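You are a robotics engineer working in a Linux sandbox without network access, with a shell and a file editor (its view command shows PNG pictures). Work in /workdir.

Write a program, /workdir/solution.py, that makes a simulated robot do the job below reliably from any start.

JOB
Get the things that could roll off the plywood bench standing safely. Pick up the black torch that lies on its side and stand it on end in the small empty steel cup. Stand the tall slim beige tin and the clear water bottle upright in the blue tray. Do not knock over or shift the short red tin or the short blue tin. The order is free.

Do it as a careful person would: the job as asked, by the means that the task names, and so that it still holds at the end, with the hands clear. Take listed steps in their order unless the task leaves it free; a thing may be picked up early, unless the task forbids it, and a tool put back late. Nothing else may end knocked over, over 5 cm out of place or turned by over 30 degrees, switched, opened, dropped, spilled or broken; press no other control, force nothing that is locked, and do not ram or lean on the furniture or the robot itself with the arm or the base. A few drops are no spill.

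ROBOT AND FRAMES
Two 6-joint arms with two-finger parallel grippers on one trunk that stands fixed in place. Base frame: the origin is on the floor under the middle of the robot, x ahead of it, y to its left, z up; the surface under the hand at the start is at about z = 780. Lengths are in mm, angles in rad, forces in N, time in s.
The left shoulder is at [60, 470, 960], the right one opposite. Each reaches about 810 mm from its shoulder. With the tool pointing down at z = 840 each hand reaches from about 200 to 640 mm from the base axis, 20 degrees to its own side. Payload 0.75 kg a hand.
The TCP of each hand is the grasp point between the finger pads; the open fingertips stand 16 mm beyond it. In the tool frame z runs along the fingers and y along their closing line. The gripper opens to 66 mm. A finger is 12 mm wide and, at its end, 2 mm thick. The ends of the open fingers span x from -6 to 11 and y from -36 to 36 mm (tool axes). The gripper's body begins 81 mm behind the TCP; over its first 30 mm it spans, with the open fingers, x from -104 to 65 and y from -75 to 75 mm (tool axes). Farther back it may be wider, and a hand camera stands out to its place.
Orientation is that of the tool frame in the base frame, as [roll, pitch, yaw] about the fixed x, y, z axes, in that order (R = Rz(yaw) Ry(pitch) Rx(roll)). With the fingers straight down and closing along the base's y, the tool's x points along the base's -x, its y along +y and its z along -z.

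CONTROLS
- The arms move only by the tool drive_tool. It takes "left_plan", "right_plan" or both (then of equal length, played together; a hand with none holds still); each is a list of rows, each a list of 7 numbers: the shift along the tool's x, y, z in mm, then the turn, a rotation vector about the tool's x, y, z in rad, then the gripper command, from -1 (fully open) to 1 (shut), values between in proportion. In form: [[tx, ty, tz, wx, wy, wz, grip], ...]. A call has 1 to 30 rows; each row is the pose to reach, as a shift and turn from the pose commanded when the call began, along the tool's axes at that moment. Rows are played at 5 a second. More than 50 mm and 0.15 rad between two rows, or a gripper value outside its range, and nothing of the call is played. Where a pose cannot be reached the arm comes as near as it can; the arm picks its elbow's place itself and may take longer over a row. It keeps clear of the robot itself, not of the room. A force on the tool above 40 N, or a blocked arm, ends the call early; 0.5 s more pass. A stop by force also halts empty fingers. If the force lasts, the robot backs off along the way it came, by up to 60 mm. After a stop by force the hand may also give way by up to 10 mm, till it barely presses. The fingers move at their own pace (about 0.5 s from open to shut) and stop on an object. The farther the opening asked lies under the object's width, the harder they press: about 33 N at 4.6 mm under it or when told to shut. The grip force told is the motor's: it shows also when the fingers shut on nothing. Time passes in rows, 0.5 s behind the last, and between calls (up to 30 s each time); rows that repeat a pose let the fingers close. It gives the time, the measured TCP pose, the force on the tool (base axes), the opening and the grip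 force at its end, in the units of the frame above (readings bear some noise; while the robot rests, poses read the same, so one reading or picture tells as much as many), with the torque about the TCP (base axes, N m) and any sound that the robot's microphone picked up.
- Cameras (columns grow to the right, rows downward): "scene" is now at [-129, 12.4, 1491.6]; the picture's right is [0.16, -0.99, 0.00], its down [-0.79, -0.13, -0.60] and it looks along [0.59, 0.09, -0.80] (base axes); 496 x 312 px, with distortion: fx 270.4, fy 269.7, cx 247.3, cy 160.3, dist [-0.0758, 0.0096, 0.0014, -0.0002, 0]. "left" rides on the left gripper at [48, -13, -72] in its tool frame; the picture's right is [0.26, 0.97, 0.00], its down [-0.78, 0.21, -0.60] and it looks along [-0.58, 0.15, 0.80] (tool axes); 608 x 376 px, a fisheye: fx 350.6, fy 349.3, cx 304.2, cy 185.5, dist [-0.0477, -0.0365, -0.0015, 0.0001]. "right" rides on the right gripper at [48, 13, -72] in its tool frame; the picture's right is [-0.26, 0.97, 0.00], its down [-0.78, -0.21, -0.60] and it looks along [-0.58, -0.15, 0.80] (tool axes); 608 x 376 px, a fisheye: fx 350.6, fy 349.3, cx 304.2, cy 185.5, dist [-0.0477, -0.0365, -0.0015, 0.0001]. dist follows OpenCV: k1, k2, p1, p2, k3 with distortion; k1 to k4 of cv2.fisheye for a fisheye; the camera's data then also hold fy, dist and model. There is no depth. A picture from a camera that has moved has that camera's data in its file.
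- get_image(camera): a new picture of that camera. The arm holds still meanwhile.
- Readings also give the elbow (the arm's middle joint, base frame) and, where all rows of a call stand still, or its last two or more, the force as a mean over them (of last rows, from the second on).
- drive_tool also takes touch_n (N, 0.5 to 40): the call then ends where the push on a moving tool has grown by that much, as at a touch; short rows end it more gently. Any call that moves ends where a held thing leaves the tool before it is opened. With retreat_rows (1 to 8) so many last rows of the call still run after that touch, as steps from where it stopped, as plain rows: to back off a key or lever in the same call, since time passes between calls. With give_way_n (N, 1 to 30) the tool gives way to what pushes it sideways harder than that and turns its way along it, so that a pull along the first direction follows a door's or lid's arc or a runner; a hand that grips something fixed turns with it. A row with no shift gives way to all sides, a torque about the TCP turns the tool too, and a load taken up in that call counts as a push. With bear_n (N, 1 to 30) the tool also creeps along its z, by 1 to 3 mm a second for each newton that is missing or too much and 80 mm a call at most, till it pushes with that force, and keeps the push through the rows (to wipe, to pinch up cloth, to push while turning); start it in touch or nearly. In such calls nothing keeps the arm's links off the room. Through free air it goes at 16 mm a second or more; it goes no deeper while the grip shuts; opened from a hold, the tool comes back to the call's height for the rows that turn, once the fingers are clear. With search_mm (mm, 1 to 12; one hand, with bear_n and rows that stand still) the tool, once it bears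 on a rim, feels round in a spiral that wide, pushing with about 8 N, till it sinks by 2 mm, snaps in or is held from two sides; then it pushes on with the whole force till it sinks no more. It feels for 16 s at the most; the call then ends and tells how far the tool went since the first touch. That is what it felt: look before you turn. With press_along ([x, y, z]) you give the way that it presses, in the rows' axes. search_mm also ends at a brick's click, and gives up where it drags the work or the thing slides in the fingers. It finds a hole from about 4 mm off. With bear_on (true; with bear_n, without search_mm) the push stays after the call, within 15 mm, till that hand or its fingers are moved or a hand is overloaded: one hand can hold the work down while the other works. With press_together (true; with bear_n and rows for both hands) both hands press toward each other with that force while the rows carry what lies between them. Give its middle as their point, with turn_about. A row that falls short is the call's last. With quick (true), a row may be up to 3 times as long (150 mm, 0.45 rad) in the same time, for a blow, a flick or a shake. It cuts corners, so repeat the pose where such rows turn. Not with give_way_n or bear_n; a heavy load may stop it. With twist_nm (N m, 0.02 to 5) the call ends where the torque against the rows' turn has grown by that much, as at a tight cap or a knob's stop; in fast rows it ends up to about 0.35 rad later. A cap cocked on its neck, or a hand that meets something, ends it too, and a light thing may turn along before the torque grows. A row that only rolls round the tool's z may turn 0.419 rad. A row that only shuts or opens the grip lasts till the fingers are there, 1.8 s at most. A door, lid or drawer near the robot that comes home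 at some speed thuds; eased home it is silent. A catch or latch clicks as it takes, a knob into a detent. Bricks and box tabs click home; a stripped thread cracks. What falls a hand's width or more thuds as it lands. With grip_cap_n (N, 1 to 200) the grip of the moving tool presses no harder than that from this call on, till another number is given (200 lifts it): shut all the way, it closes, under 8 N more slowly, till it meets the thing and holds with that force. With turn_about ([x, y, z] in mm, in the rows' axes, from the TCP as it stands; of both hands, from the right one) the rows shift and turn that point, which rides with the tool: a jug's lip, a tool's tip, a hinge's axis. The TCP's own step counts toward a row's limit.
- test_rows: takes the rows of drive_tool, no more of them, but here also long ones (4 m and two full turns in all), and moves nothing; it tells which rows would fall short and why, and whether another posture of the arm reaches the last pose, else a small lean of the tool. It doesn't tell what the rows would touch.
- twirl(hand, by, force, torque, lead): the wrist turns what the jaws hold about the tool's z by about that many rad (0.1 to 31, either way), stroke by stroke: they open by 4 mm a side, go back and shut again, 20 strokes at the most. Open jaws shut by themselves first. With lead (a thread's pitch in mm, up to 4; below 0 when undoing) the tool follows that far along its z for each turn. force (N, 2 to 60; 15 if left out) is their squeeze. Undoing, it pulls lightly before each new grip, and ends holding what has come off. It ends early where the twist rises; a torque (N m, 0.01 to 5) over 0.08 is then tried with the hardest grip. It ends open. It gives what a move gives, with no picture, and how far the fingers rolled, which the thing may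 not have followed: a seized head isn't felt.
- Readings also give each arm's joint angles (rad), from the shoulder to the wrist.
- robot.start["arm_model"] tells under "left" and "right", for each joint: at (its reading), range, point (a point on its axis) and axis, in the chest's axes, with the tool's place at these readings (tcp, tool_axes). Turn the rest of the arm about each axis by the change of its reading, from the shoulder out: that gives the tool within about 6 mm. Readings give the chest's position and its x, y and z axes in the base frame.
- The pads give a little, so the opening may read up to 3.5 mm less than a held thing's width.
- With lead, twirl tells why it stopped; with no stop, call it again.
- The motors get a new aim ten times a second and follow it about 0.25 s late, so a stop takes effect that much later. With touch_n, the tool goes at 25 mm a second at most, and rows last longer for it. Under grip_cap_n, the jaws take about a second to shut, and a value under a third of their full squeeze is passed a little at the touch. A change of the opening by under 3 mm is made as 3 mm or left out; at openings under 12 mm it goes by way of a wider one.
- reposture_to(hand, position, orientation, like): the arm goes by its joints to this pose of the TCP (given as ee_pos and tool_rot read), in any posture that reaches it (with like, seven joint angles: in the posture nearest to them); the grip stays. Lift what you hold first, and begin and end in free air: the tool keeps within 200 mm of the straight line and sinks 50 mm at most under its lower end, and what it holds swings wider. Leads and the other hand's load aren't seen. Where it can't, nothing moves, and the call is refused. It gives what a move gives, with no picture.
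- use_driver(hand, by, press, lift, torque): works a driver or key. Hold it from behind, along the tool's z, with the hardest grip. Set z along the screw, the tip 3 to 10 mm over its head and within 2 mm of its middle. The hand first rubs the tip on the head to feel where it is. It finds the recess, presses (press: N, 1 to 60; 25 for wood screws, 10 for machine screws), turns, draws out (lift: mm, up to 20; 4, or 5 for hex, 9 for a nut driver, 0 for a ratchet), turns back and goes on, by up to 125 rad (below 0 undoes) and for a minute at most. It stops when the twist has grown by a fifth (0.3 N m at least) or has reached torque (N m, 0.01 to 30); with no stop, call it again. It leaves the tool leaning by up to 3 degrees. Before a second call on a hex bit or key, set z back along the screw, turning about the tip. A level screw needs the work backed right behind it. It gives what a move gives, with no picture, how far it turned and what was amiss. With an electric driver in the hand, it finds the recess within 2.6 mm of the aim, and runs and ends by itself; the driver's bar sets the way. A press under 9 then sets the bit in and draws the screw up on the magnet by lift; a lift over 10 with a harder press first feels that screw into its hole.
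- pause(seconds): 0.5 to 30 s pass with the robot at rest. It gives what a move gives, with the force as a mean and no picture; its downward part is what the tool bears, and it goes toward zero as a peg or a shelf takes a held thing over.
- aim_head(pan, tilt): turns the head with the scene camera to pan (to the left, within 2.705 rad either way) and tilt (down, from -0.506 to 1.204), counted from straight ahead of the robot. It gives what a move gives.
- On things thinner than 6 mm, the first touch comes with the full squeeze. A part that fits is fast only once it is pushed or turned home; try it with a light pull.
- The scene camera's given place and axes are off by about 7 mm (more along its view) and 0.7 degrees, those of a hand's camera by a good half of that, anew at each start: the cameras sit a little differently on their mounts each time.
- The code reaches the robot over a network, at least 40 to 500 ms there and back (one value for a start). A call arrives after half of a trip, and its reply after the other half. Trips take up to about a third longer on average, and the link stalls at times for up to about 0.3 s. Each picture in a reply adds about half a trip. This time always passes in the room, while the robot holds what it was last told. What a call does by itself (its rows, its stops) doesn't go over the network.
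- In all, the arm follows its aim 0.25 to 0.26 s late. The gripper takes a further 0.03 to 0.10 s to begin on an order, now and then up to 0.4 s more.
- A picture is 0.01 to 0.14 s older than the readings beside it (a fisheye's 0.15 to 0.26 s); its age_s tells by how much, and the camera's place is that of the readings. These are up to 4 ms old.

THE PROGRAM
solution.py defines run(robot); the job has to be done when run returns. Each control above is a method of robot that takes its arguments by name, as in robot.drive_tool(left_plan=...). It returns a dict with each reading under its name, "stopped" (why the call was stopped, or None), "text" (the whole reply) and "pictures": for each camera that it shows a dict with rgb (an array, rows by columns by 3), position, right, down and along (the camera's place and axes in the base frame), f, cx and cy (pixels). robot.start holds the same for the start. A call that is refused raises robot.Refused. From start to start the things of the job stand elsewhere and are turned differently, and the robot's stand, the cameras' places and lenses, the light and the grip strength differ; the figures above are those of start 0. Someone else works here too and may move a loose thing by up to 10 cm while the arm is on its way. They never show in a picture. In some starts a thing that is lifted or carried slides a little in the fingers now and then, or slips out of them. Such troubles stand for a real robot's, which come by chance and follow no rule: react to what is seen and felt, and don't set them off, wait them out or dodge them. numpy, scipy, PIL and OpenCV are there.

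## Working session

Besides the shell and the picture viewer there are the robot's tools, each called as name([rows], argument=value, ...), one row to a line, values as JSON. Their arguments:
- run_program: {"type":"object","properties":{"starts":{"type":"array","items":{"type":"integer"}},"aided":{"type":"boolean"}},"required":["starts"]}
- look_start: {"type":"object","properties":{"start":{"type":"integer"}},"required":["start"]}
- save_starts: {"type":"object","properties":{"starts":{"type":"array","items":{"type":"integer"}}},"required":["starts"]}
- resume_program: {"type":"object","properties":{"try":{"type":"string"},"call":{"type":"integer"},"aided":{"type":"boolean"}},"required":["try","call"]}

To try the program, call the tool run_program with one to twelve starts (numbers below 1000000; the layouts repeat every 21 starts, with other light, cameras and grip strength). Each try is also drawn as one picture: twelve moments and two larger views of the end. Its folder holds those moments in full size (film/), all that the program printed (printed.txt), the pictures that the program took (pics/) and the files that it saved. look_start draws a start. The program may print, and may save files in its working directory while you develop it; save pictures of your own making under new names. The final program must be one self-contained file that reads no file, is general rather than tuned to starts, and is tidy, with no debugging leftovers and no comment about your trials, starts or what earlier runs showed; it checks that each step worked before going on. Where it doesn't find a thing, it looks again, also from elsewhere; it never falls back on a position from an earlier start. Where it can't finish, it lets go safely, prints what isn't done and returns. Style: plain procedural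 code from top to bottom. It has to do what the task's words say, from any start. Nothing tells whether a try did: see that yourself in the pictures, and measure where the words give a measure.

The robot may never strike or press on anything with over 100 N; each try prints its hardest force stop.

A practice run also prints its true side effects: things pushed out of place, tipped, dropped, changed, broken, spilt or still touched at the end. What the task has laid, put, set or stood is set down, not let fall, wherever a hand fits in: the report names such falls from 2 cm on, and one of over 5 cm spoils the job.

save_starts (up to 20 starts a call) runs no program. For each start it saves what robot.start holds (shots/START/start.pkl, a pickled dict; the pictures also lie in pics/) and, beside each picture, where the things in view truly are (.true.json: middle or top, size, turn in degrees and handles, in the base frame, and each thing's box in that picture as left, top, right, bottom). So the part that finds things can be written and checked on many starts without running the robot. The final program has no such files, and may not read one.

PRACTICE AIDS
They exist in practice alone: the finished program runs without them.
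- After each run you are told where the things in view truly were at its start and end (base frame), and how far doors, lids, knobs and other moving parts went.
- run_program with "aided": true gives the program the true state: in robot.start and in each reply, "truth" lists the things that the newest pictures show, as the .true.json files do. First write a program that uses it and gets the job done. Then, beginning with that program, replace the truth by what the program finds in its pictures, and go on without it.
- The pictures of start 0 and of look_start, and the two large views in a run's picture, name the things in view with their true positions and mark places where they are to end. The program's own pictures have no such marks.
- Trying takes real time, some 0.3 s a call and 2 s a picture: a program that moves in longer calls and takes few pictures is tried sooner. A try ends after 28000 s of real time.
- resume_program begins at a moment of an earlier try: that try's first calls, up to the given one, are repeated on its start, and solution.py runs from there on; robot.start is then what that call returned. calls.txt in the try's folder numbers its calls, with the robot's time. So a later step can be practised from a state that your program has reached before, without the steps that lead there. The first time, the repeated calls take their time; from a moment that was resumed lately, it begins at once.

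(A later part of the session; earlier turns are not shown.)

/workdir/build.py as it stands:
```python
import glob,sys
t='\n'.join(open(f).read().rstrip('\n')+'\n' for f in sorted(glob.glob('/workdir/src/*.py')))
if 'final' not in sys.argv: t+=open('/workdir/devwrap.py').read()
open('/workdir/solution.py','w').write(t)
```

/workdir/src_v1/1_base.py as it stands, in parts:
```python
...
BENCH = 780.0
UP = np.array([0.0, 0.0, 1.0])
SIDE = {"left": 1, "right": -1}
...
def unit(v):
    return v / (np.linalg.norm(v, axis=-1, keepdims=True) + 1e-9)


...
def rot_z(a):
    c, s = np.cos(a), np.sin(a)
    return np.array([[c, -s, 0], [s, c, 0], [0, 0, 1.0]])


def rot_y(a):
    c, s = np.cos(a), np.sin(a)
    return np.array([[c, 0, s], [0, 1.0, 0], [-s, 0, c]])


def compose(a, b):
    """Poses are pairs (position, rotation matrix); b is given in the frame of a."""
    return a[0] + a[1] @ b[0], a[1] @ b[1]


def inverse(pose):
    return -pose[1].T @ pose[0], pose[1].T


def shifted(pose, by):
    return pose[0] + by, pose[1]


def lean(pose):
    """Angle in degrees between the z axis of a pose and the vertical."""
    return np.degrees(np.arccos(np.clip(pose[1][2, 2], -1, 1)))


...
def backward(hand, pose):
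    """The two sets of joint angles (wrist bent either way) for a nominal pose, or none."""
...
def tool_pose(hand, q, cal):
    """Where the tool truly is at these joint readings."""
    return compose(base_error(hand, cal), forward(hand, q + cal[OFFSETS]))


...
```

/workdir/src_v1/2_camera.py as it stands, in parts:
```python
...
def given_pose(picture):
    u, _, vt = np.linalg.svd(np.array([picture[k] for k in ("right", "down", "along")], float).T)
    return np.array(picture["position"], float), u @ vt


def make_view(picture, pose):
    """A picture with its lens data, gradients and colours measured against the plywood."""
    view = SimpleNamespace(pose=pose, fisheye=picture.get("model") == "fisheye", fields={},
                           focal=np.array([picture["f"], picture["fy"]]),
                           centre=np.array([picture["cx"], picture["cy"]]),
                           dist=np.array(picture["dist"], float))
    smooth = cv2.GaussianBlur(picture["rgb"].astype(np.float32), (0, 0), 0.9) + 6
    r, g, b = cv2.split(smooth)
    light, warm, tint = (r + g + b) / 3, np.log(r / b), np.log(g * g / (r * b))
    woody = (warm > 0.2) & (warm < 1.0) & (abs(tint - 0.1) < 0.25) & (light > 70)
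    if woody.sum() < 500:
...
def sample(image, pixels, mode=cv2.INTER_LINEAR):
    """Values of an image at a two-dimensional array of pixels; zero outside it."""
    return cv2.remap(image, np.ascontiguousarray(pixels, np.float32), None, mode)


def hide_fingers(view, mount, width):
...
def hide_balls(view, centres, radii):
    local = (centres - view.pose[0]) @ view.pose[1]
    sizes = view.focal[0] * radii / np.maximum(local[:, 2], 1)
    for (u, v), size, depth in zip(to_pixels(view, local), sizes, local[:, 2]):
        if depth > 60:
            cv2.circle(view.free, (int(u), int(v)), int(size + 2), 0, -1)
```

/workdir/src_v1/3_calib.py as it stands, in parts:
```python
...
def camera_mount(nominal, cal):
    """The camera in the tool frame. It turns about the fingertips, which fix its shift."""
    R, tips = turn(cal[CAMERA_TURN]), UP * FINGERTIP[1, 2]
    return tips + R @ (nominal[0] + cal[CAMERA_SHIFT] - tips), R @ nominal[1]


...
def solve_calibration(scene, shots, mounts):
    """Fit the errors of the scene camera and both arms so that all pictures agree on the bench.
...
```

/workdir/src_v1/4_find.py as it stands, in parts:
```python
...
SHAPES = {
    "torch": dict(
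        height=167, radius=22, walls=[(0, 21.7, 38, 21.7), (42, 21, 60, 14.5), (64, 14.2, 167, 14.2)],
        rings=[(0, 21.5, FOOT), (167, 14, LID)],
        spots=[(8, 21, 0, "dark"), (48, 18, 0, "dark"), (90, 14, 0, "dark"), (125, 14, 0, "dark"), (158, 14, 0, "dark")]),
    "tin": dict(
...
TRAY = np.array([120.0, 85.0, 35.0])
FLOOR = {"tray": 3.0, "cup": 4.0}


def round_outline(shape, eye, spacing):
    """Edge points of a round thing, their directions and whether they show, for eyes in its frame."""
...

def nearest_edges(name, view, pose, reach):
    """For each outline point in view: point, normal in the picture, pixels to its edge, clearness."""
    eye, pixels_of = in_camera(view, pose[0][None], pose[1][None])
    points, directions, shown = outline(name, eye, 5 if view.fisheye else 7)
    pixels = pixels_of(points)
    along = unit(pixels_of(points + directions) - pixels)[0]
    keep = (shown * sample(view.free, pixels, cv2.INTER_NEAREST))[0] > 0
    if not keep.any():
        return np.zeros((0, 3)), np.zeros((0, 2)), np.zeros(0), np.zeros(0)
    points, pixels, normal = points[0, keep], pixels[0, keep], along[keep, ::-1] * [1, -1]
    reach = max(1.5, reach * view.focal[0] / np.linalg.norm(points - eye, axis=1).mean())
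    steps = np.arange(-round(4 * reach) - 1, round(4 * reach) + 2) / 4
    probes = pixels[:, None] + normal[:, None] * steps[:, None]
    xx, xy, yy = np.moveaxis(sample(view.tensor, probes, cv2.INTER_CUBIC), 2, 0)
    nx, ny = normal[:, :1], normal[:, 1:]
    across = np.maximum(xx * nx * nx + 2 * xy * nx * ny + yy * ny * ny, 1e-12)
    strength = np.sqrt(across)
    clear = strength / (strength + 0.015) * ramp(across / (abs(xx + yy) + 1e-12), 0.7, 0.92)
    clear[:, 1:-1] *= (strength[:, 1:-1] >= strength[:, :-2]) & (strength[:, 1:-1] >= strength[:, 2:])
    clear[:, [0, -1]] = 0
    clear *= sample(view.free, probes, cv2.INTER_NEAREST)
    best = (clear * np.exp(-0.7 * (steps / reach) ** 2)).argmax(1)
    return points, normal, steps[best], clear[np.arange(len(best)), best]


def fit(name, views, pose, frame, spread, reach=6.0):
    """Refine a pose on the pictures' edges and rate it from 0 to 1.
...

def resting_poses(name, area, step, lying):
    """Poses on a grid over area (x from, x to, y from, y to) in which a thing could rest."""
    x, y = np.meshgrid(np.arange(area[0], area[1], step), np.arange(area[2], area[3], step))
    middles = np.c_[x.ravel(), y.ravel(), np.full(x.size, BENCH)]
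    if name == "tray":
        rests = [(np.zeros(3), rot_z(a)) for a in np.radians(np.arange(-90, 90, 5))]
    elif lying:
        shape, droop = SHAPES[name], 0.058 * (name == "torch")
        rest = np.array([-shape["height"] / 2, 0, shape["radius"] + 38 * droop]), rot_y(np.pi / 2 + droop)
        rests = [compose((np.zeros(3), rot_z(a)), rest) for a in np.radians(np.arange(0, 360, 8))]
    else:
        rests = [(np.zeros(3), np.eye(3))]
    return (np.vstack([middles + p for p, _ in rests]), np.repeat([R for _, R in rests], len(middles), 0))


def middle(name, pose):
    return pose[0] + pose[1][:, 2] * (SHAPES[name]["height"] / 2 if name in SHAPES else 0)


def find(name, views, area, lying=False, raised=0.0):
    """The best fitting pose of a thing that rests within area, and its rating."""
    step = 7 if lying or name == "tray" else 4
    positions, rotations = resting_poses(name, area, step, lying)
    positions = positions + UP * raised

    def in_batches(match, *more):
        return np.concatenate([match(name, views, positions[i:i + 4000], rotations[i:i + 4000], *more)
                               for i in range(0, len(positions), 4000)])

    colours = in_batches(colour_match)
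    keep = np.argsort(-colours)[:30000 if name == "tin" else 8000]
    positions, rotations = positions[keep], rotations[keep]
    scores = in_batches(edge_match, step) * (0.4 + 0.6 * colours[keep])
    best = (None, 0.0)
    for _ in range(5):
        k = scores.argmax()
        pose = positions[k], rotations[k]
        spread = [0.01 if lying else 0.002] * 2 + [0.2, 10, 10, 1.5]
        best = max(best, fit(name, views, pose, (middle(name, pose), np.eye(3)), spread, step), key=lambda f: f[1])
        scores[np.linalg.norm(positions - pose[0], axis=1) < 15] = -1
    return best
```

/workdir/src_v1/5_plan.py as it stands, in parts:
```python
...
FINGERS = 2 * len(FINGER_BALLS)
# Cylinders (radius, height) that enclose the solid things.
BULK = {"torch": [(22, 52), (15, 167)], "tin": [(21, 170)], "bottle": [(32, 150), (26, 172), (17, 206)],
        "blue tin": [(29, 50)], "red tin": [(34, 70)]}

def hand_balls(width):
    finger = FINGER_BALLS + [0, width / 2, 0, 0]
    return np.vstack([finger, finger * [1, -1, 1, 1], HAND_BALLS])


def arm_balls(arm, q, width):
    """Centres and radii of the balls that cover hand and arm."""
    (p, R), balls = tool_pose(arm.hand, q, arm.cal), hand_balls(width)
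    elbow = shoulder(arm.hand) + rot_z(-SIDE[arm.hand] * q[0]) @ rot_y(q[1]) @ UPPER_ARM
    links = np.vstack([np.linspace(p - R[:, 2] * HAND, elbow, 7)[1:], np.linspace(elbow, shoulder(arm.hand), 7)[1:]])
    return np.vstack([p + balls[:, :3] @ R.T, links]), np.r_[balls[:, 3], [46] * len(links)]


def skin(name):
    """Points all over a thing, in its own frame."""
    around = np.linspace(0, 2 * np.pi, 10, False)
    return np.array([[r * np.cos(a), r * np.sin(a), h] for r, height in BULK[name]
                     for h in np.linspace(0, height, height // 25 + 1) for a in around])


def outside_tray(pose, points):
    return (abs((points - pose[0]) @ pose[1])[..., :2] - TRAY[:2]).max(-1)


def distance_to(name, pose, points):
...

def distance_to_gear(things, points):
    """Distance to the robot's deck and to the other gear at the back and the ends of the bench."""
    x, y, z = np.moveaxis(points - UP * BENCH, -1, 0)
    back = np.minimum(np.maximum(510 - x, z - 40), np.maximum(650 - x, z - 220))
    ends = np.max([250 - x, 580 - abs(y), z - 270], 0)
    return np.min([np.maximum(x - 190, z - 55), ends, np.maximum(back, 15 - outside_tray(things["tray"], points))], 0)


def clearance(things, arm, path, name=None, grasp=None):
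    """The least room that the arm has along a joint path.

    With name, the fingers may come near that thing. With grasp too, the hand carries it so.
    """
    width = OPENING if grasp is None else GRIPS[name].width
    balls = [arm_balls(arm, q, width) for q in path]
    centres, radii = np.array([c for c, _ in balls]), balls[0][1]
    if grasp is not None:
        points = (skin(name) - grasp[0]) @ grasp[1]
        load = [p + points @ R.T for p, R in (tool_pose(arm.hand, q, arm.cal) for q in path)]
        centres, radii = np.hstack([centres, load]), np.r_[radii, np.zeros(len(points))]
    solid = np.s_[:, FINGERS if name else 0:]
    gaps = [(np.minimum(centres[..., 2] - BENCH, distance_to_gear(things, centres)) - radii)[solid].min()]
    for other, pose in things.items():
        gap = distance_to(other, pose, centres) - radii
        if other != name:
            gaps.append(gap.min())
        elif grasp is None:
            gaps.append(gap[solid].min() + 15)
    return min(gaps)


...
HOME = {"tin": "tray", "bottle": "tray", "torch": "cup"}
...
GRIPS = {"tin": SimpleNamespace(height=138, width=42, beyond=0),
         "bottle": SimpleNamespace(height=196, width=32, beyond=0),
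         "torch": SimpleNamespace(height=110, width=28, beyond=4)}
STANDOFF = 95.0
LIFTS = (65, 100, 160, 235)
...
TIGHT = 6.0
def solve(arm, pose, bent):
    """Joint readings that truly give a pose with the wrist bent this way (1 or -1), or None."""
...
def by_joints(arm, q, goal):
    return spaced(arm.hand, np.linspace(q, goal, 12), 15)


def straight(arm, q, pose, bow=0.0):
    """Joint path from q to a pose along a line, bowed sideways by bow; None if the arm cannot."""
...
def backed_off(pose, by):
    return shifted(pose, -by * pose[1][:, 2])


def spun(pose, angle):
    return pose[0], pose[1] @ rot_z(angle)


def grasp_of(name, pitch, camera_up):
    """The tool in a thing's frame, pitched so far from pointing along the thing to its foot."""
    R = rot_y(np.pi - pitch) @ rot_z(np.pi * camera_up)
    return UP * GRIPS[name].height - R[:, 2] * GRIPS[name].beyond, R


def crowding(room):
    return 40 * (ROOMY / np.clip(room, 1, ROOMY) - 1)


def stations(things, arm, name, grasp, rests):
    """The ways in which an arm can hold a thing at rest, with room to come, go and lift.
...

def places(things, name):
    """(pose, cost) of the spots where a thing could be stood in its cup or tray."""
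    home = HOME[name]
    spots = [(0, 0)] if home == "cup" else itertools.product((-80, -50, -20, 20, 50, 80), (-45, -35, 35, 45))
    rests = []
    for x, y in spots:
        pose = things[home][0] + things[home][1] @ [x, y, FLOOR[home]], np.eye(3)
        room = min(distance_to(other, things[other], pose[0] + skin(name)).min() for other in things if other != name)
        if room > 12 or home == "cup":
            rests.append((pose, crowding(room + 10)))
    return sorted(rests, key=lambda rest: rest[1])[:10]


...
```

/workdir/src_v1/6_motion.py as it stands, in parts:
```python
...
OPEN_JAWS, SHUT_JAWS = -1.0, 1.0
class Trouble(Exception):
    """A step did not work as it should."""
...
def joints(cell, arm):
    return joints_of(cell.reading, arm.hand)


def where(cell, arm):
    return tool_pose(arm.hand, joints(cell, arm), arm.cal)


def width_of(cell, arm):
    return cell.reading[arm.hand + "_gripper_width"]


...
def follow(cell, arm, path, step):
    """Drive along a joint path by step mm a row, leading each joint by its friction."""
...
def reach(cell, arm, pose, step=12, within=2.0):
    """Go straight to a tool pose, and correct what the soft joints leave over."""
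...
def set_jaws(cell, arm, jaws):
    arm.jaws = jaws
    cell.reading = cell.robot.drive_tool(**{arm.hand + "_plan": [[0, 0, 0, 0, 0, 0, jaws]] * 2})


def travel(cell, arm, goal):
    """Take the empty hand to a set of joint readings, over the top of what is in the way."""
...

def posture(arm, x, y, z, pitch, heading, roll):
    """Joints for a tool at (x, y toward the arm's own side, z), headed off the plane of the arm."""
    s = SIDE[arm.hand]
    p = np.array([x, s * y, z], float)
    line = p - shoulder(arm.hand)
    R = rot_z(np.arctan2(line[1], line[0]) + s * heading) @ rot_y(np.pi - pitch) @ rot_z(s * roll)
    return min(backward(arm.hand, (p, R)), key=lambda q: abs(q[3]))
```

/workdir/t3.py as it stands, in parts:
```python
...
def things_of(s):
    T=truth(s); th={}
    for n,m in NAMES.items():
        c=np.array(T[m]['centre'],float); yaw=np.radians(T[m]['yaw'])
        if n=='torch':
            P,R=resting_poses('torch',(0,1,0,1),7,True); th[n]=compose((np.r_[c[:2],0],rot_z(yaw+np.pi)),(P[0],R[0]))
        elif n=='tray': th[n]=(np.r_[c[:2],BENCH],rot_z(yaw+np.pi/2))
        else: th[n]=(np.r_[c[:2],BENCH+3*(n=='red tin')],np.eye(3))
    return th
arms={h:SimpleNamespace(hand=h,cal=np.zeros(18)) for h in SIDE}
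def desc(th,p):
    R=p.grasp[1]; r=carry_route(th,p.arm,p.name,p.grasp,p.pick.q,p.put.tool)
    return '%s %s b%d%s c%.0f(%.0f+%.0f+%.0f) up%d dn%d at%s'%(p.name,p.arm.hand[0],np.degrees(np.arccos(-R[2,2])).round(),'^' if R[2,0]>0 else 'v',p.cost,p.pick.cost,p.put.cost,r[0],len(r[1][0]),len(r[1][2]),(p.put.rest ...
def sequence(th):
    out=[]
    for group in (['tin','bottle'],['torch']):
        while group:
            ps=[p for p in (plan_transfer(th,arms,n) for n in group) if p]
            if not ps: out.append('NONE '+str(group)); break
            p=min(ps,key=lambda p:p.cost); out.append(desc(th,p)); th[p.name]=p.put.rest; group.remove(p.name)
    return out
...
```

View /workdir/v/a.png

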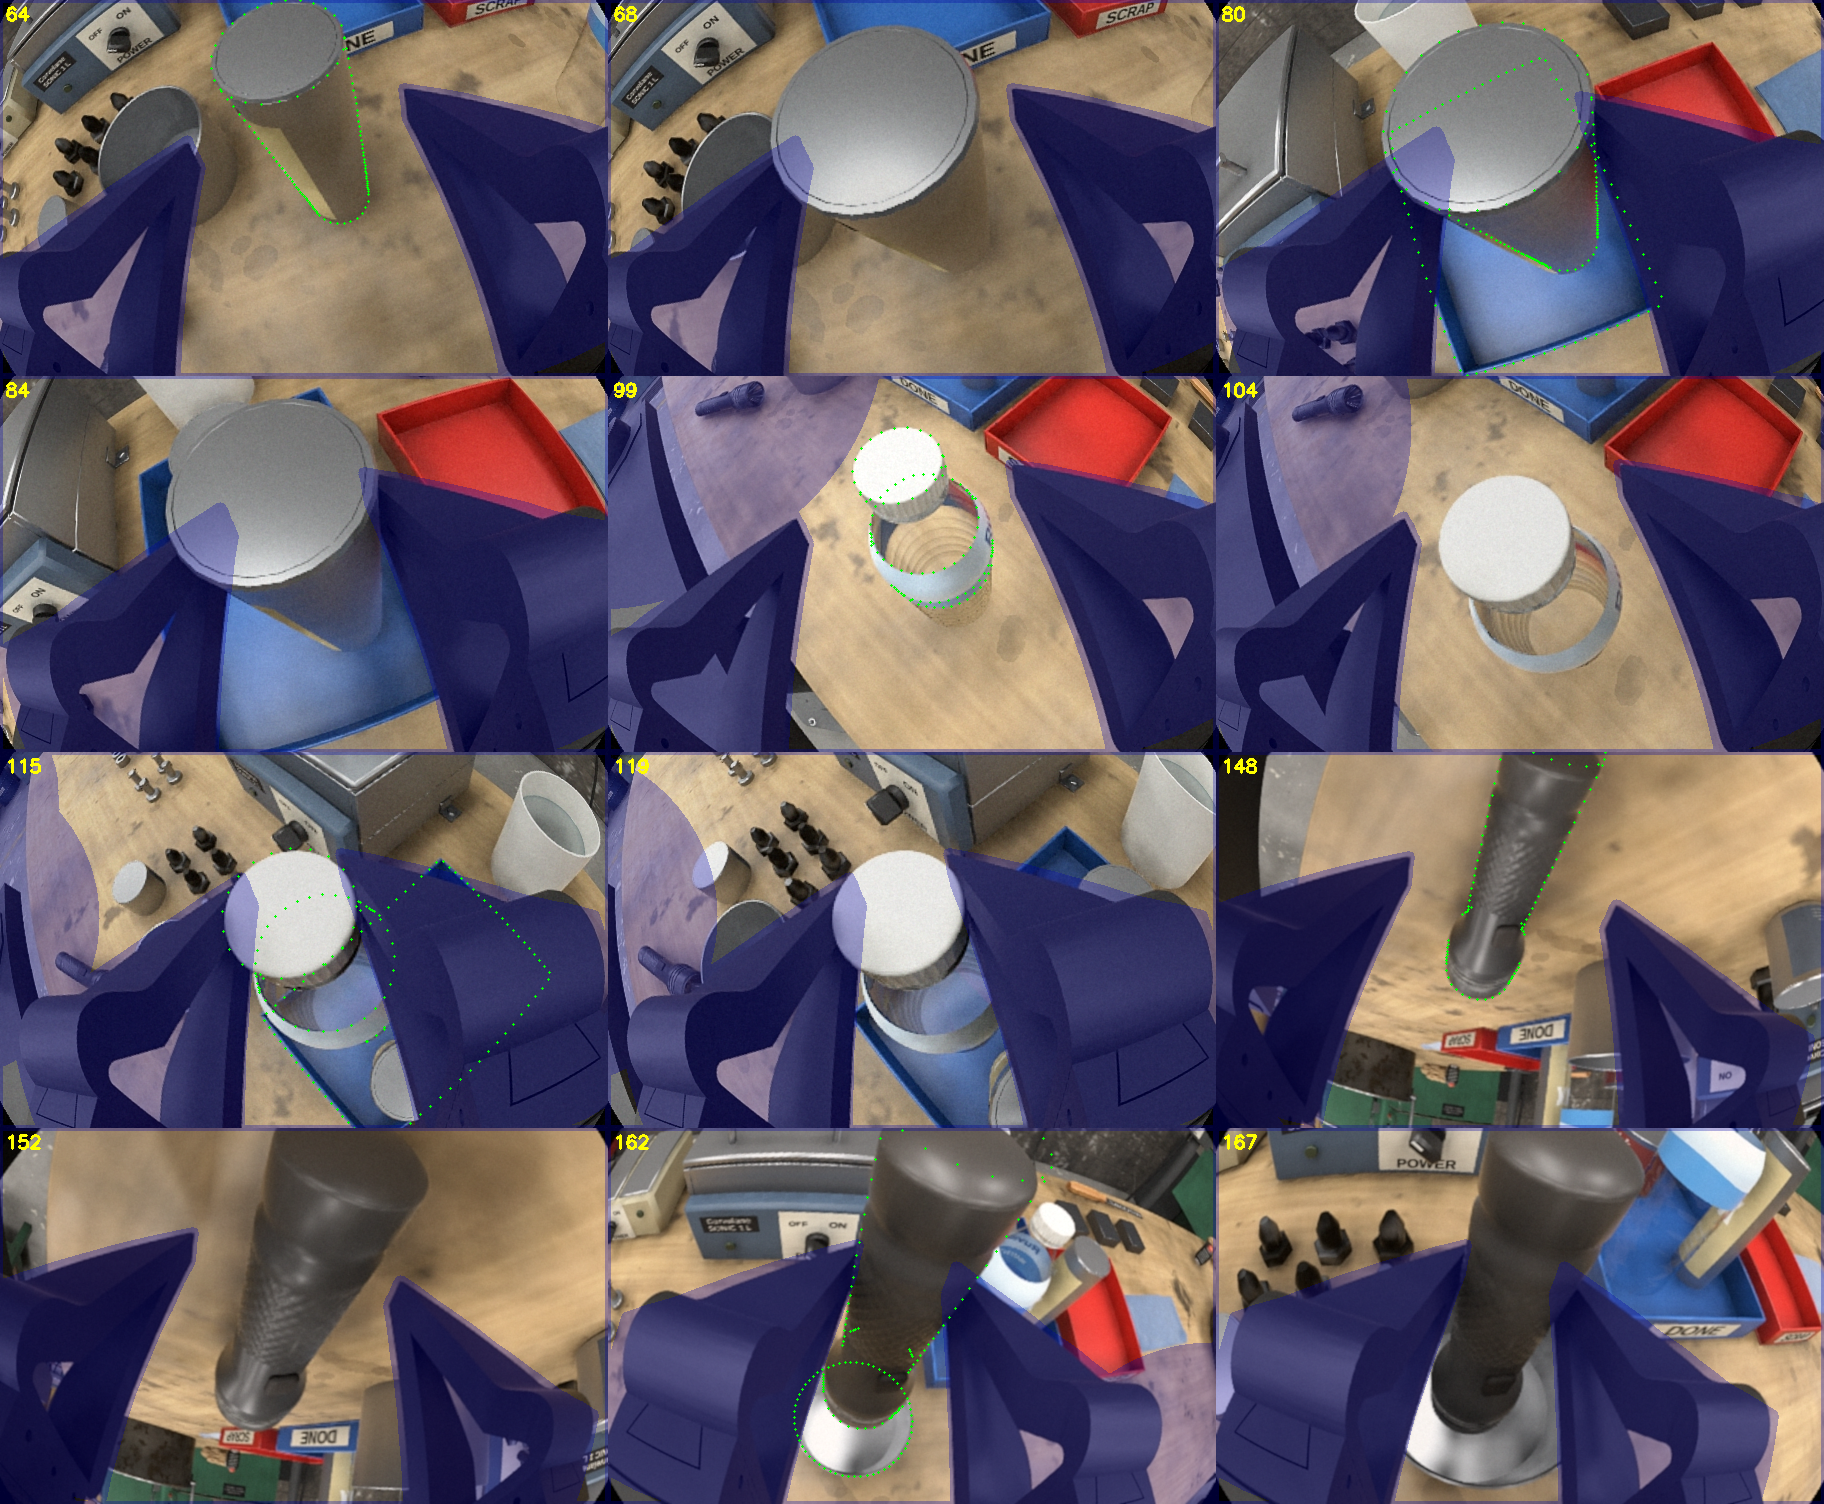

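```bash
cd /workdir; python3 - <<'E'
import re
f=open('src/4_find.py').read(); p=open('src/5_plan.py').read()
# move solids to the shapes section
bulk=p[p.index('# Cylinders (radius, height)'):p.index('\n\ndef hand_balls')]
p=p.replace(bulk,'')
solids=p[p.index('def skin(name)'):p.index('def distance_to_gear')]
p=p.replace(solids,'')
f=f.replace('FLOOR = {"tray": 3.0, "cup": 4.0}\n\n\n','FLOOR = {"tray": 3.0, "cup": 4.0}\n'+bulk+'\n\n'+solids)
f=f.replace('''    keep = (shown * sample(view.free, pixels, cv2.INTER_NEAREST))[0] > 0
    if not keep.any():''','''    keep = (shown * sample(view.free, pixels, cv2.INTER_NEAREST))[0] > 0
    keep[keep] = ~behind_others(name, view, points[0, keep] @ pose[1].T + pose[0])
    if not keep.any():''')
f=f.replace('''def nearest_edges(''','''def behind_others(name, view, points):
    """Which of a thing's points the other known things hide in a view."""
    rays = points[:, None] + unit(view.pose[0] - points)[:, None] * np.arange(0, 240, 5.0)[:, None]
    hidden = np.zeros(len(points), bool)
    for other, pose in view.things.items():
        if other != name:
            hidden |= (distance_to(other, pose, rays) < 1).any(1)
    return hidden


def nearest_edges(''')
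f=f[:f.index('def resting_poses')]+'''def middle(name, pose):
    return pose[0] + pose[1][:, 2] * (SHAPES[name]["height"] / 2 if name in SHAPES else 0)


def fit_resting(name, views, pose, reach=6.0):
    give = 0.005 if lean(pose) < 5 else 0.03
    return fit(name, views, pose, (middle(name, pose), np.eye(3)), [give, give, 0.2, 8, 8, 2.5], reach)


def likeliest(name, views, positions, rotations, step):
    """The few poses among many, step mm apart, that best match the pictures."""
    def in_batches(match, *more):
        return np.concatenate([match(name, views, positions[i:i + 4000], rotations[i:i + 4000], *more)
                               for i in range(0, len(positions), 4000)])

    colours = in_batches(colour_match)
    keep = np.argsort(-colours)[:40000 if name == "tin" else 8000]
    positions, rotations = positions[keep], rotations[keep]
    scores = in_batches(edge_match, step) * (0.4 + 0.6 * colours[keep])
    poses = []
    for _ in range(5):
        k = scores.argmax()
        poses.append((positions[k], rotations[k]))
        scores[np.linalg.norm(positions - positions[k], axis=1) < 2.5 * step] = -1
    return poses


def find(name, views, area, tilts):
    """The best fitting pose, and its rating, of a thing that rests at one of these tilts in degrees.

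    Its middle is within area: x from, x to, y from, y to.
    """
    step = 7 if any(tilts) or name == "tray" else 4
    x, y = np.meshgrid(np.arange(area[0], area[1], step), np.arange(area[2], area[3], step))
    middles, rests = np.c_[x.ravel(), y.ravel(), np.full(x.size, BENCH)], []
    for tilt in tilts:
        R = rot_y(np.radians(tilt))
        rest = -middle(name, (np.zeros(3), R)) * [1, 1, 0] - UP * ((skin(name) @ R[2]).min() if tilt else 0), R
        yaws = range(-90, 90, 5) if name == "tray" else range(0, 360, 8) if tilt else [0]
        rests += [compose((np.zeros(3), rot_z(np.radians(yaw))), rest) for yaw in yaws]
    positions = np.vstack([middles + p for p, _ in rests])
    rotations = np.repeat([R for _, R in rests], len(middles), 0)
    return max((fit_resting(name, views, pose, step) for pose in likeliest(name, views, positions, rotations, step)),
               key=lambda found: found[1])


def find_in_hand(name, views, tool, grasp):
    """The pose and rating of a held thing, which may have slid or swung between the fingers."""
    held = inverse(grasp)
    moves = itertools.product(np.arange(-0.9, 0.91, 0.06), range(-8, 9, 4), range(-40, 41, 4))
    poses = [compose(tool, compose((np.zeros(3), rot_y(swing)), shifted(held, held[1] @ [across, 0, along])))
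             for swing, across, along in moves]
    poses = [compose(tool, held)] + likeliest(name, views, *map(np.array, zip(*poses)), 4)
    fits = [fit(name, views, pose, tool, [0.01, 0.08, 0.02, 4, 1, 4]) for pose in poses]
    return max([(fits[0][0], fits[0][1] + 0.03)] + fits[1:], key=lambda found: found[1])
'''
open('src/4_find.py','w').write(f)

p=p.replace('''    return np.min([np.maximum(x - 190, z - 55), ends, np.maximum(back, 15 - outside_tray(things["tray"], points))], 0)''',
'''    if "tray" in things:
        back = np.maximum(back, 15 - outside_tray(things["tray"], points))
    return np.min([np.maximum(x - 190, z - 55), back, ends], 0)''')
p=p[:p.index('def places(')]+'''def places(things, name, home):
    """(pose, cost) of the spots where a thing could be stood: in the cup, in the tray or on the bench."""
    if home == "cup":
        return [((things[home][0] + UP * FLOOR[home], np.eye(3)), 0)]
    if home == "tray":
        x, y = TRAY[:2] - BULK[name][0][0] - 17
        spots = [things[home][0] + things[home][1] @ [along, across, FLOOR[home]]
                 for along in np.linspace(-x, x, 7) for across in (-y, y)]
    else:
        spots = [np.array([x, y, BENCH]) for x in (320, 400) for y in range(-300, 301, 60)]
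    rests = []
    for spot in spots:
        room = min((distance_to(other, pose, spot + skin(name)).min() for other, pose in things.items()
                    if other not in (name, home)), default=99)
        if room > 12:
            rests.append(((spot, np.eye(3)), crowding(room / 1.5)))
    return sorted(rests, key=lambda rest: rest[1])[:8]


def carry_route(things, arm, name, grasp, q, goal):
    """The cost and the legs (up, across) of the best way to carry a thing from q to above the tool pose goal."""
    start, best = tool_pose(arm.hand, q, arm.cal), (np.inf, None)
    foot, axes = compose(start, inverse(grasp))
    height = (foot[2] + skin(name) @ axes[2]).min() - BENCH
    options = [(0.4 * (lift + drop) + extra, lift, drop, bow) for lift in LIFTS for drop in LIFTS
               for bow, extra in ((0, 0), (70, 10), (-70, 10), (None, 30))]
    for cost, lift, drop, bow in sorted(options, key=lambda option: option[0]):
        if cost >= best[0]:
            break
        up, above = straight(arm, q, shifted(start, UP * max(0, lift - height))), shifted(goal, UP * drop)
        end = solve(arm, above, q[4])
        if up is None or end is None:
            continue
        across = by_joints(arm, up[-1], end) if bow is None else straight(arm, up[-1], above, bow)
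        down = straight(arm, end, goal)
        if across is None or down is None:
            continue
        room = clearance(things, arm, across, name, grasp)
        if room > TIGHT and cost + crowding(room + 8) < best[0]:
            if clearance(things, arm, np.vstack([up[len(up) // 2:], down[:len(down) // 2]]), name, grasp) > 0:
                best = cost + crowding(room + 8), (up, across)
    return best


def cheapest(things, plans):
    """The best of the first few plans once their routes are counted in, or None."""
    plans = sorted(plans, key=lambda plan: plan.cost)[:12]
    for plan in plans:
        cost, plan.legs = carry_route(things, plan.arm, plan.name, plan.grasp, plan.q, plan.put.tool)
        plan.cost += cost
    return min((plan for plan in plans if plan.legs), key=lambda plan: plan.cost, default=None)


def plan_transfer(things, arms, name, home):
    """The best arm, grasp and stations for taking a thing and standing it in home, or None."""
    plans, rests = [], places(things, name, home)
    for arm, pitch, camera_up in itertools.product(arms.values(), (45, 55, 65, 78), (True, False)):
        grasp = grasp_of(name, np.radians(pitch), camera_up)
        picks = stations(things, arm, name, grasp, [(things[name], abs(pitch - 58) + 60 * (not camera_up))])
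        puts = stations(things, arm, name, grasp, rests) if picks else []
        pairs = [SimpleNamespace(name=name, home=home, arm=arm, grasp=grasp, pick=pick, q=pick.q, put=put,
                                 cost=pick.cost + put.cost + 6 * abs(pick.q - put.q).sum())
                 for pick in picks for put in puts if pick.q[4] * put.q[4] > 0]
        plans += sorted(pairs, key=lambda plan: plan.cost)[:4]
    return cheapest(things, plans)


def plan_put(things, arm, name, home, grasp, q):
    """The best station in home for a thing that is already held, or None."""
    return cheapest(things, [
        SimpleNamespace(name=name, arm=arm, grasp=grasp, q=q, put=put, cost=put.cost + 6 * abs(q - put.q).sum())
        for put in stations(things, arm, name, grasp, places(things, name, home)) if put.q[4] * q[4] > 0])
'''
p=p.replace('gaps.append(gap[solid].min() + 15)','gaps.append(2.5 * gap[solid].min())')
open('src/5_plan.py','w').write(p)

c=open('src/2_camera.py').read()
c=c.replace('fisheye=picture.get("model") == "fisheye", fields={},','fisheye=picture.get("model") == "fisheye", fields={}, things={},')
open('src/2_camera.py','w').write(c)

m=open('src/6_motion.py').read()
m=m.replace('''def posture(''','''def withdraw(cell, arm):
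    """Draw the open fingers away from what may be between them, by the clearest way."""
    q, pose = joints(cell, arm), where(cell, arm)
    paths = [straight(arm, q, shifted(pose, STANDOFF * unit(UP * up - pose[1][:, 2] * back)))
             for back, up in ((1, 0), (1, 1), (0, 1))]
    paths = [path for path in paths if path is not None]
    if paths:
        follow(cell, arm, max(paths, key=lambda path: min(5, clearance(cell.things, arm, path[2:]))), 12)


def posture(''')
open('src/6_motion.py','w').write(m)
E
cat > src/7_job.py <<'E'

# ---------------------------------------------------------------- looking

PARKED = (320, 360, 1130, 0.25, -0.7, 0)
LOOKOUTS = np.array([(400, 250, 1130, 0.8, 0.35, np.pi), (420, 100, 1090, 0.9, 0.45, np.pi),
                     (560, 80, 1090, 0.9, 0.4, np.pi), (400, 120, 1100, 0.9, -0.5, np.pi),
                     (340, 150, 1080, 0.3, 0, -1.5), (340, 120, 1070, 0.15, 0, 0), (340, 150, 1080, 0.3, 0, 1.5)])
WHOLE_BENCH = np.array([215, 790, -520, 520])
NAMES = ["tray", "cup", "blue tin", "red tin", "bottle", "tin", "torch"]
LYING = {"torch": 93.3, "tin": 90, "bottle": 90}
SEEN, SURE = 0.4, 0.55


def picture_of(cell, camera):
    return cell.robot.get_image(camera=camera)["pictures"][camera]


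def hide_arms(cell, view, but=None):
    for arm in cell.arms.values():
        if arm.hand != but:
            hide_balls(view, *arm_balls(arm, joints(cell, arm), width_of(cell, arm)))


def look(cell, cameras=("scene", "left", "right")):
    """New views with their true poses and the robot masked out."""
    cell.reading = cell.robot.pause(seconds=0.5)
    views = []
    for camera in cameras:
        arm = cell.arms.get(camera)
        view = make_view(picture_of(cell, camera), compose(where(cell, arm), arm.mount) if arm else cell.scene)
        view.things = cell.things
        hide_arms(cell, view, camera)
        if arm:
            hide_fingers(view, arm.mount, width_of(cell, arm))
        views.append(view)
    return views


def calibrate(cell):
    """Photograph the bench from many postures and solve for the errors of arms and cameras."""
    cell.reading = cell.robot.aim_head(pan=0.0, tilt=0.92)
    for arm in cell.arms.values():
        swing(cell, arm, posture(arm, *PARKED))
    picture = picture_of(cell, "scene")
    scene, shots = make_view(picture, given_pose(picture)), []
    hide_arms(cell, scene)
    for outward in (0, 90):
        for arm in cell.arms.values():
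            for lookout in [*(LOOKOUTS + [0, outward, 0, 0, 0, 0]), PARKED]:
                swing(cell, arm, posture(arm, *lookout))
                cell.reading = cell.robot.pause(seconds=0.5)
                shots.append((arm.hand, joints(cell, arm), make_view(picture_of(cell, arm.hand), None)))
        cell.scene, cals, agreeing = solve_calibration(scene, shots, {h: arm.mount for h, arm in cell.arms.items()})
        if min(agreeing.values()) >= 4:
            break
    if min(agreeing.values()) < 2:
        raise Trouble("the cameras could not be matched to each other")
    for hand, arm in cell.arms.items():
        arm.cal, arm.mount = cals[hand], camera_mount(arm.mount, cals[hand])


def locate(cell, name, views):
    """Bring a thing's pose up to date, searching ever wider; tells whether it was seen."""
    attitudes = [[0], [LYING[name]]] if name in LYING else [[0]]
    searches, best = [(WHOLE_BENCH, tilts) for tilts in attitudes], (None, 0.0)
    if name in cell.things:
        pose, rating = fit_resting(name, views, cell.things[name])
        best = pose, rating + 0.05
        near = np.repeat(middle(name, pose)[:2], 2) + [-130, 130, -130, 130]
        searches = [(near, tilts) for tilts in (attitudes if lean(pose) < 45 else attitudes[::-1])] + searches
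        if name in LYING:
            searches.append((near, [35, 55, 75, 105, 125, 145]))
    for count, (area, tilts) in enumerate(searches):
        if count and best[1] >= SURE:
            break
        best = max(best, find(name, views, area, tilts), key=lambda found: found[1])
    if best[1] >= SEEN:
        cell.things[name] = best[0]
    return best[1] >= SEEN


def watch(cell, views, but):
    """Look for those other things that are plainly no longer where they were."""
    for name in [name for name in cell.things if name != but]:
        in_sight = sum(len(nearest_edges(name, view, cell.things[name], 1.5)[0]) for view in views)
        if in_sight > 40 and fit_resting(name, views, cell.things[name])[1] < 0.75 * SEEN:
            locate(cell, name, views)


def survey(cell):
    """Find all things with the hands parked, and from other places those that do not show."""
    views = look(cell)
    unseen = [name for name in NAMES if not locate(cell, name, views)]
    for lookouts in (LOOKOUTS[[1, 5]], LOOKOUTS[[2, 3]]):
        if not unseen:
            return
        for arm in cell.arms.values():
            for lookout in lookouts:
                travel(cell, arm, posture(arm, *lookout))
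                views += look(cell, [arm.hand])
            travel(cell, arm, posture(arm, *PARKED))
        unseen = [name for name in unseen if not locate(cell, name, views)]
    for name in unseen:
        print(f"The {name} cannot be found.")
        cell.things.pop(name, None)


def stands_in(things, name, home):
    if name not in things or lean(things[name]) > 10:
        return False
    foot = things[name][0]
    if home == "bench":
        return True
    if home == "cup":
        return home in things and np.linalg.norm((foot - things[home][0])[:2]) < 35
    return home in things and outside_tray(things[home], foot) < -15


# ---------------------------------------------------------------- handling

def aligned(pose, like):
    """The pose of a round thing, turned about its axis to match another."""
    M = pose[1].T @ like[1]
    return spun(pose, np.arctan2(M[1, 0] - M[0, 1], M[0, 0] + M[1, 1]))


def holds(cell, arm, name):
    return arm.jaws == SHUT_JAWS and abs(width_of(cell, arm) - GRIPS[name].width + 2) < 9


def pick_up(cell, plan):
    """Close in on a thing in steps, with a look before each, and grip it."""
    arm, name, rest = plan.arm, plan.name, plan.pick.rest
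    travel(cell, arm, solve(arm, backed_off(plan.pick.tool, STANDOFF), plan.q[4]))
    for back in (45, 0, 0):
        views = look(cell)
        if not locate(cell, name, views):
            raise Trouble(f"the {name} is out of sight")
        watch(cell, views, name)
        seen = aligned(cell.things[name], rest)
        if np.linalg.norm(seen[0] - rest[0]) > 15 or np.linalg.norm(seen[1] - rest[1]) > 0.2:
            raise Trouble(f"the {name} is no longer where it was")
        rest, goal = seen, backed_off(compose(seen, plan.grasp), back)
        path = straight(arm, joints(cell, arm), goal)
        if path is None or clearance(cell.things, arm, path, name) < 0:
            raise Trouble(f"the way to the {name} is blocked")
        if np.linalg.norm(goal[0] - where(cell, arm)[0]) > 3:
            reach(cell, arm, goal, within=1.5 + back / 10)
    set_jaws(cell, arm, SHUT_JAWS)
    if not holds(cell, arm, name):
        raise Trouble(f"the fingers missed the {name}")
    arm.grasp = compose(inverse(rest), where(cell, arm))


def check_load(cell, arm, name, home):
    """See how the thing now sits in the fingers, and where it is to go."""
    views, tool = look(cell), where(cell, arm)
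    if not holds(cell, arm, name):
        raise Trouble(f"the {name} has slipped out of the fingers")
    pose, rating = find_in_hand(name, views, tool, arm.grasp)
    if rating >= SEEN:
        arm.grasp = compose(inverse(pose), tool)
    cell.things[name] = compose(tool, inverse(arm.grasp))
    if home in cell.things:
        locate(cell, home, views)
    watch(cell, views, name)


def lower(cell, arm, goal):
    """Go down slowly to a tool pose and on, till the load is felt to rest; tells whether it does."""
    for depth in (7, 14, 21):
        path = straight(arm, joints(cell, arm), shifted(goal, -UP * depth))
        if path is None:
            return False
        follow(cell, arm, path, 4)
        if where(cell, arm)[0][2] > goal[0][2] - depth + 4:
            return True
    return False


def stand(cell, arm, name, home):
    """Carry the held thing to home and set it down there, with a look after every move."""
    rest, resting = None, False
    for _ in range(10):
        foot = compose(where(cell, arm), inverse(arm.grasp))
        if rest is None:
            plan = plan_put(cell.things, arm, name, home, arm.grasp, joints(cell, arm))
            if plan is None:
                raise Trouble(f"there is no clear way to the {home} with the {name}")
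            up, across = plan.legs
            if np.linalg.norm(tool_pose(arm.hand, up[-1], arm.cal)[0] - where(cell, arm)[0]) > 12:
                reach(cell, arm, tool_pose(arm.hand, up[-1], arm.cal), within=6)
            else:
                follow(cell, arm, np.vstack([joints(cell, arm), across[1:]]), 20)
                rest, anchor = plan.put.rest, cell.things.get(home)
        else:
            goal = compose(rest, arm.grasp)
            rim = SHAPES["cup"]["height"] + 15 if home == "cup" else np.inf
            if foot[0][2] - rest[0][2] > rim + 10 or np.linalg.norm((foot[0] - rest[0])[:2]) > 8:
                reach(cell, arm, shifted(goal, UP * min(rim, foot[0][2] - rest[0][2])), within=3)
            else:
                reach(cell, arm, shifted(goal, UP * 15), within=3)
                resting = lower(cell, arm, goal)
        check_load(cell, arm, name, home)
        foot = cell.things[name]
        if resting and stands_in(cell.things, name, home) and lean(foot) < 6 and foot[0][2] < rest[0][2] + 8:
            return
        if rest and (resting or lean(foot) > 15 or anchor and np.linalg.norm(cell.things[home][0] - anchor[0]) > 8):
            rest, resting = None, False
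    raise Trouble(f"the {name} could not be stood in the {home}")


def let_go(cell, arm, name):
    """Free the hand after a step has failed, putting down first what it still holds."""
    if holds(cell, arm, name):
        try:
            stand(cell, arm, name, "bench")
        except Trouble:
            if holds(cell, arm, name):
                foot, axes = compose(where(cell, arm), inverse(arm.grasp))
                lower(cell, arm, shifted(where(cell, arm), UP * (BENCH - (foot[2] + skin(name) @ axes[2]).min())))


def transfer(cell, plan):
    arm = plan.arm
    try:
        pick_up(cell, plan)
        stand(cell, arm, plan.name, plan.home)
    except Trouble as trouble:
        print(f"Starting over: {trouble}.")
        let_go(cell, arm, plan.name)
    if arm.jaws != OPEN_JAWS:
        set_jaws(cell, arm, OPEN_JAWS)
    withdraw(cell, arm)
    travel(cell, arm, posture(arm, *PARKED))


def next_plan(cell, names):
    """The tall things go first, the easier one before the other, as they hem in the torch."""
    names = [name for name in names if name in cell.things and HOME[name] in cell.things]
    tall = [name for name in names if name != "torch"]
    for group, via_bench in ((tall, False), (set(names) - set(tall), False), (names, True)):
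        plans = [plan_transfer(cell.things, cell.arms, name, "bench" if via_bench else HOME[name]) for name in group]
        if any(plans):
            return min(filter(None, plans), key=lambda plan: plan.cost)
    return None


def run(robot):
    cell = SimpleNamespace(robot=robot, reading=robot.start, scene=None, arms={}, things={})
    for hand in SIDE:
        tool = (np.array(robot.start[hand + "_ee_pos"]),
                Rotation.from_euler("xyz", robot.start[hand + "_tool_rot"]).as_matrix())
        cell.arms[hand] = SimpleNamespace(hand=hand, cal=np.zeros(18), way=np.zeros(6), jaws=OPEN_JAWS, grasp=None,
                                          mount=compose(inverse(tool), given_pose(robot.start["pictures"][hand])))
    undone = list(HOME)
    try:
        calibrate(cell)
        for transfers_left in range(12, -1, -1):
            survey(cell)
            undone = [name for name in HOME if not stands_in(cell.things, name, HOME[name])]
            plan = next_plan(cell, undone) if transfers_left else None
            if plan is None:
                break
            transfer(cell, plan)
    except (Trouble, robot.Refused) as trouble:
        print(f"Giving up: {trouble}.")
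    for name in undone:
        print(f"Not done: the {name} does not stand in the {HOME[name]}.")
    if not undone:
        print("Done: the torch stands in the cup, and the tin and the bottle stand in the tray.")
E
python3 - <<'E'
t=open('/workdir/t3.py').read()
t=t.replace("P,R=resting_poses('torch',(0,1,0,1),7,True); th[n]=compose((np.r_[c[:2],0],rot_z(yaw+np.pi)),(P[0],R[0]))","th[n]=compose((np.r_[c[:2],BENCH],rot_z(yaw+np.pi)),(np.array([-83.5,0,24.2]),rot_y(np.radians(93.3))))")
t=t.replace("plan_transfer(th,arms,n)","plan_transfer(th,arms,n,HOME[n])").replace("len(r[1][0]),len(r[1][2])","tool_pose(p.arm.hand,r[1][0][-1],p.arm.cal)[0][2]-p.pick.tool[0][2],tool_pose(p.arm.hand,r[1][1][-1],p.arm.cal)[0][2]-p.put.tool[0][2]")
open('/workdir/t3.py','w').write(t)
E
export OMP_NUM_THREADS=1; (python3 t3.py 0 1 2 3 4 5 6 7 8 9 10 > /tmp/a.txt 2>&1 & python3 t3.py 11 12 13 14 15 16 17 18 19 20 > /tmp/b.txt 2>&1; wait); cat /tmp/a.txt /tmp/b.txt; python3 build.py
```

```text
0 tin r b55^ c60(3+0+52) up64 dn65 at[-82. -47.] | bottle r b55^ c100(3+12+64) up65 dn65 at[-47.  36.] | torch l b45^ c159(35+0+96) up65 dn100 at[0. 0.] 6s
1 tin r b55^ c59(3+0+52) up65 dn65 at[-82. -47.] | bottle l b78^ c98(20+10+62) up65 dn65 at[-47.  36.] | torch l b65^ c149(34+0+90) up65 dn160 at[0. 0.] 7s
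2 tin r b55^ c57(3+0+52) up65 dn65 at[-82. -47.] | bottle r b55^ c95(3+9+62) up65 dn65 at[-47.  36.] | torch l b78v c248(135+0+94) up65 dn160 at[0. 0.] 6s
3 tin r b55^ c58(3+0+52) up65 dn65 at[-55. -47.] | bottle r b55^ c104(3+21+62) up65 dn65 at[-71.  36.] | torch l b65^ c123(8+0+90) up65 dn160 at[0. 0.] 6s
4 bottle r b55^ c67(3+0+52) up65 dn65 at[-70. -37.] | tin l b55^ c112(3+18+80) up99 dn100 at[-83.  46.] | torch l b78v c203(88+0+90) up65 dn160 at[0. 0.] 8s
5 tin r b55^ c60(3+0+52) up65 dn65 at[-87. -37.] | bottle r b55^ c109(3+20+62) up65 dn65 at[-66.  44.] | torch r b65^ c119(8+1+90) up65 dn160 at[0. 0.] 6s
6 tin r b55^ c58(3+0+52) up65 dn65 at[-82. -47.] | bottle l b65^ c95(7+21+62) up65 dn65 at[-71.  36.] | NONE ['torch'] 6s
7 tin r b55^ c61(3+0+52) up65 dn65 at[-82. -47.] | bottle r b55^ c97(3+12+62) up65 dn65 at[-47.  36.] | torch l b55^ c121(4+0+90) up65 dn160 at[0. 0.] 7s
8 bottle r b55^ c64(3+0+52) up65 dn65 at[-71. -36.] | tin l b55^ c87(3+22+52) up65 dn64 at[-82.  47.] | torch l b65^ c126(12+0+90) up65 dn160 at[0. 0.] 7s
9 bottle r b55^ c64(3+0+52) up65 dn65 at[-71. -36.] | tin l b55^ c89(3+21+52) up64 dn65 at[-82.  47.] | torch r b55^ c145(37+0+90) up65 dn160 at[0. 0.] 7s
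10 bottle r b55^ c68(3+0+52) up64 dn65 at[-71. -36.] | tin l b65^ c129(7+43+64) up65 dn65 at[-82.  47.] | torch l b65^ c128(8+0+90) up65 dn160 at[0. 0.] 8s
11 bottle r b55^ c67(5+0+52) up65 dn65 at[-71. -36.] | tin l b55^ c86(3+22+52) up65 dn64 at[-82.  47.] | torch l b65^ c159(51+0+90) up65 dn159 at[0. 0.] 9s
12 tin l b55^ c65(3+0+52) up65 dn65 at[-82.  47.] | bottle r b55^ c82(3+9+52) up65 dn65 at[-47. -36.] | torch l b65^ c121(7+0+90) up65 dn160 at[0. 0.] 7s
13 tin r b55^ c61(3+0+52) up64 dn65 at[-82.  47.] | bottle r b55^ c78(3+9+52) up65 dn65 at[-47. -36.] | torch l b78v c218(108+0+90) up65 dn160 at[0. 0.] 7s
14 bottle r b55^ c65(3+0+52) up65 dn65 at[-71. -36.] | tin l b65^ c145(17+61+52) up65 dn65 at[-82.  47.] | torch l b78^ c245(67+67+90) up65 dn160 at[0. 0.] 7s
15 tin r b55^ c65(3+0+52) up65 dn65 at[-82. -47.] | bottle l b65^ c93(7+22+56) up65 dn65 at[-71.  36.] | torch l b55^ c120(3+5+90) up65 dn160 at[0. 0.] 7s
16 tin r b55^ c63(3+0+52) up65 dn65 at[-82. -47.] | bottle r b55^ c106(3+12+73) up64 dn65 at[-47.  36.] | torch r b65^ c130(28+0+80) up100 dn100 at[0. 0.] 7s
17 tin r b55^ c60(3+0+52) up65 dn65 at[-82. -47.] | bottle l b65^ c90(7+22+52) up64 dn65 at[-71.  36.] | torch r b65^ c131(22+1+90) up65 dn160 at[0. 0.] 7s
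18 tin r b55^ c62(3+0+52) up65 dn65 at[-82. -47.] | bottle r b55^ c113(3+12+80) up100 dn100 at[-47.  36.] | torch l b55^ c112(3+0+85) up65 dn100 at[0. 0.] 9s
19 bottle r b55^ c63(3+0+52) up65 dn65 at[-71. -36.] | tin l b65v c171(67+42+52) up65 dn65 at[-82.  47.] | torch r b55^ c123(8+0+96) up100 dn100 at[0. 0.] 9s
20 tin r b55^ c58(3+0+52) up65 dn65 at[-55. -47.] | bottle r b55^ c101(3+21+62) up65 dn65 at[-71.  36.] | torch l b78v c299(186+0+90) up65 dn160 at[0. 0.] 5s
```

```bash
cd /workdir; cat > t4.py <<'E'
from t3 import *
for s in map(int,sys.argv[1:]):
    th=things_of(s)
    for n in ('tin','bottle'):
        th[n]=plan_transfer(th,arms,n,'tray').put.rest
    print('==',s)
    for arm in arms.values():
      for pitch in (45,55,65,78):
        for up in (True,False):
            g=grasp_of('torch',np.radians(pitch),up); pose=th['torch']
            rest=spun(pose,np.arctan2(-pose[1][2,1],-pose[1][2,0])); tool=compose(rest,g)
            B=backward(arm.hand,tool); pk=stations(th,arm,'torch',g,[(pose,0)]); pt=stations(th,arm,'torch',g,places(th,'torch','cup'))
            print(arm.hand,pitch,up,B[0] if B else None,'room %.0f'%clearance({**th,'torch':rest},arm,[B[0]],'torch') if B else '',[(round(p.cost),np.sign(p.q[4])) for p in pk],[min([round(p.cost) for p in pt if p.q[4]*b>0],default=None) for b in (1,-1)])
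E
python3 t4.py 6 20 | sed 's/np.float64//g'
```

```text
== 6
left 45 True None  [] [0, 0]
left 45 False None  [] [0, 0]
left 55 True [ 0.94  1.12  0.71 -0.17  1.95  2.87] room -6 [] [0, 0]
left 55 False [ 0.94  1.12  0.71 -0.17  1.95 -0.27] room -9 [] [0, 0]
left 65 True [ 0.93  0.94  1.   -0.13  1.67  2.88] room -1 [] [0, 0]
left 65 False [ 0.93  0.94  1.   -0.13  1.67 -0.26] room -3 [] [0, 0]
left 78 True [ 0.91  0.76  1.29 -0.08  1.34  2.87] room 3 [] [67, 67]
left 78 False [ 0.91  0.76  1.29 -0.08  1.34 -0.27] room 0 [] [0, 0]
right 45 True [ 0.9   1.06  0.92  0.95  0.91 -1.56] room -17 [] [11, 22]
right 45 False [0.9  1.06 0.92 0.95 0.91 1.58] room -17 [] [1, 22]
right 55 True [ 0.93  1.09  0.79  0.68  0.99 -1.3 ] room -6 [] [0, 0]
right 55 False [0.93 1.09 0.79 0.68 0.99 1.84] room -9 [] [0, 0]
right 65 True [ 0.98  1.17  0.55  0.44  1.16 -1.08] room -1 [] [1, 1]
right 65 False [0.98 1.17 0.55 0.44 1.16 2.06] room -3 [] [1, 1]
right 78 True None  [] [67, 67]
right 78 False None  [] [0, 0]
== 20
left 45 True None  [] [0, 0]
left 45 False None  [] [0, 0]
left 55 True [ 0.85  1.16  0.64  0.09  2.01 -2.99] room -4 [] [0, 0]
left 55 False [0.85 1.16 0.64 0.09 2.01 0.15] room -9 [] [0, 0]
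left 65 True [ 0.86  0.96  0.96  0.07  1.71 -3.01] room -0 [] [0, 0]
left 65 False [0.86 0.96 0.96 0.07 1.71 0.14] room -1 [] [0, 0]
left 78 True [ 0.87  0.78  1.27  0.04  1.36 -3.  ] room 13 [] [67, 67]
left 78 False [0.87 0.78 1.27 0.04 1.36 0.14] room 8 [(106, (1.0))] [0, 0]
right 45 True None  [] [11, 22]
right 45 False None  [] [1, 22]
right 55 True None  [] [0, 0]
right 55 False None  [] [0, 0]
right 65 True None  [] [1, 1]
right 65 False None  [] [1, 1]
right 78 True None  [] [67, 67]
right 78 False None  [] [0, 0]
```

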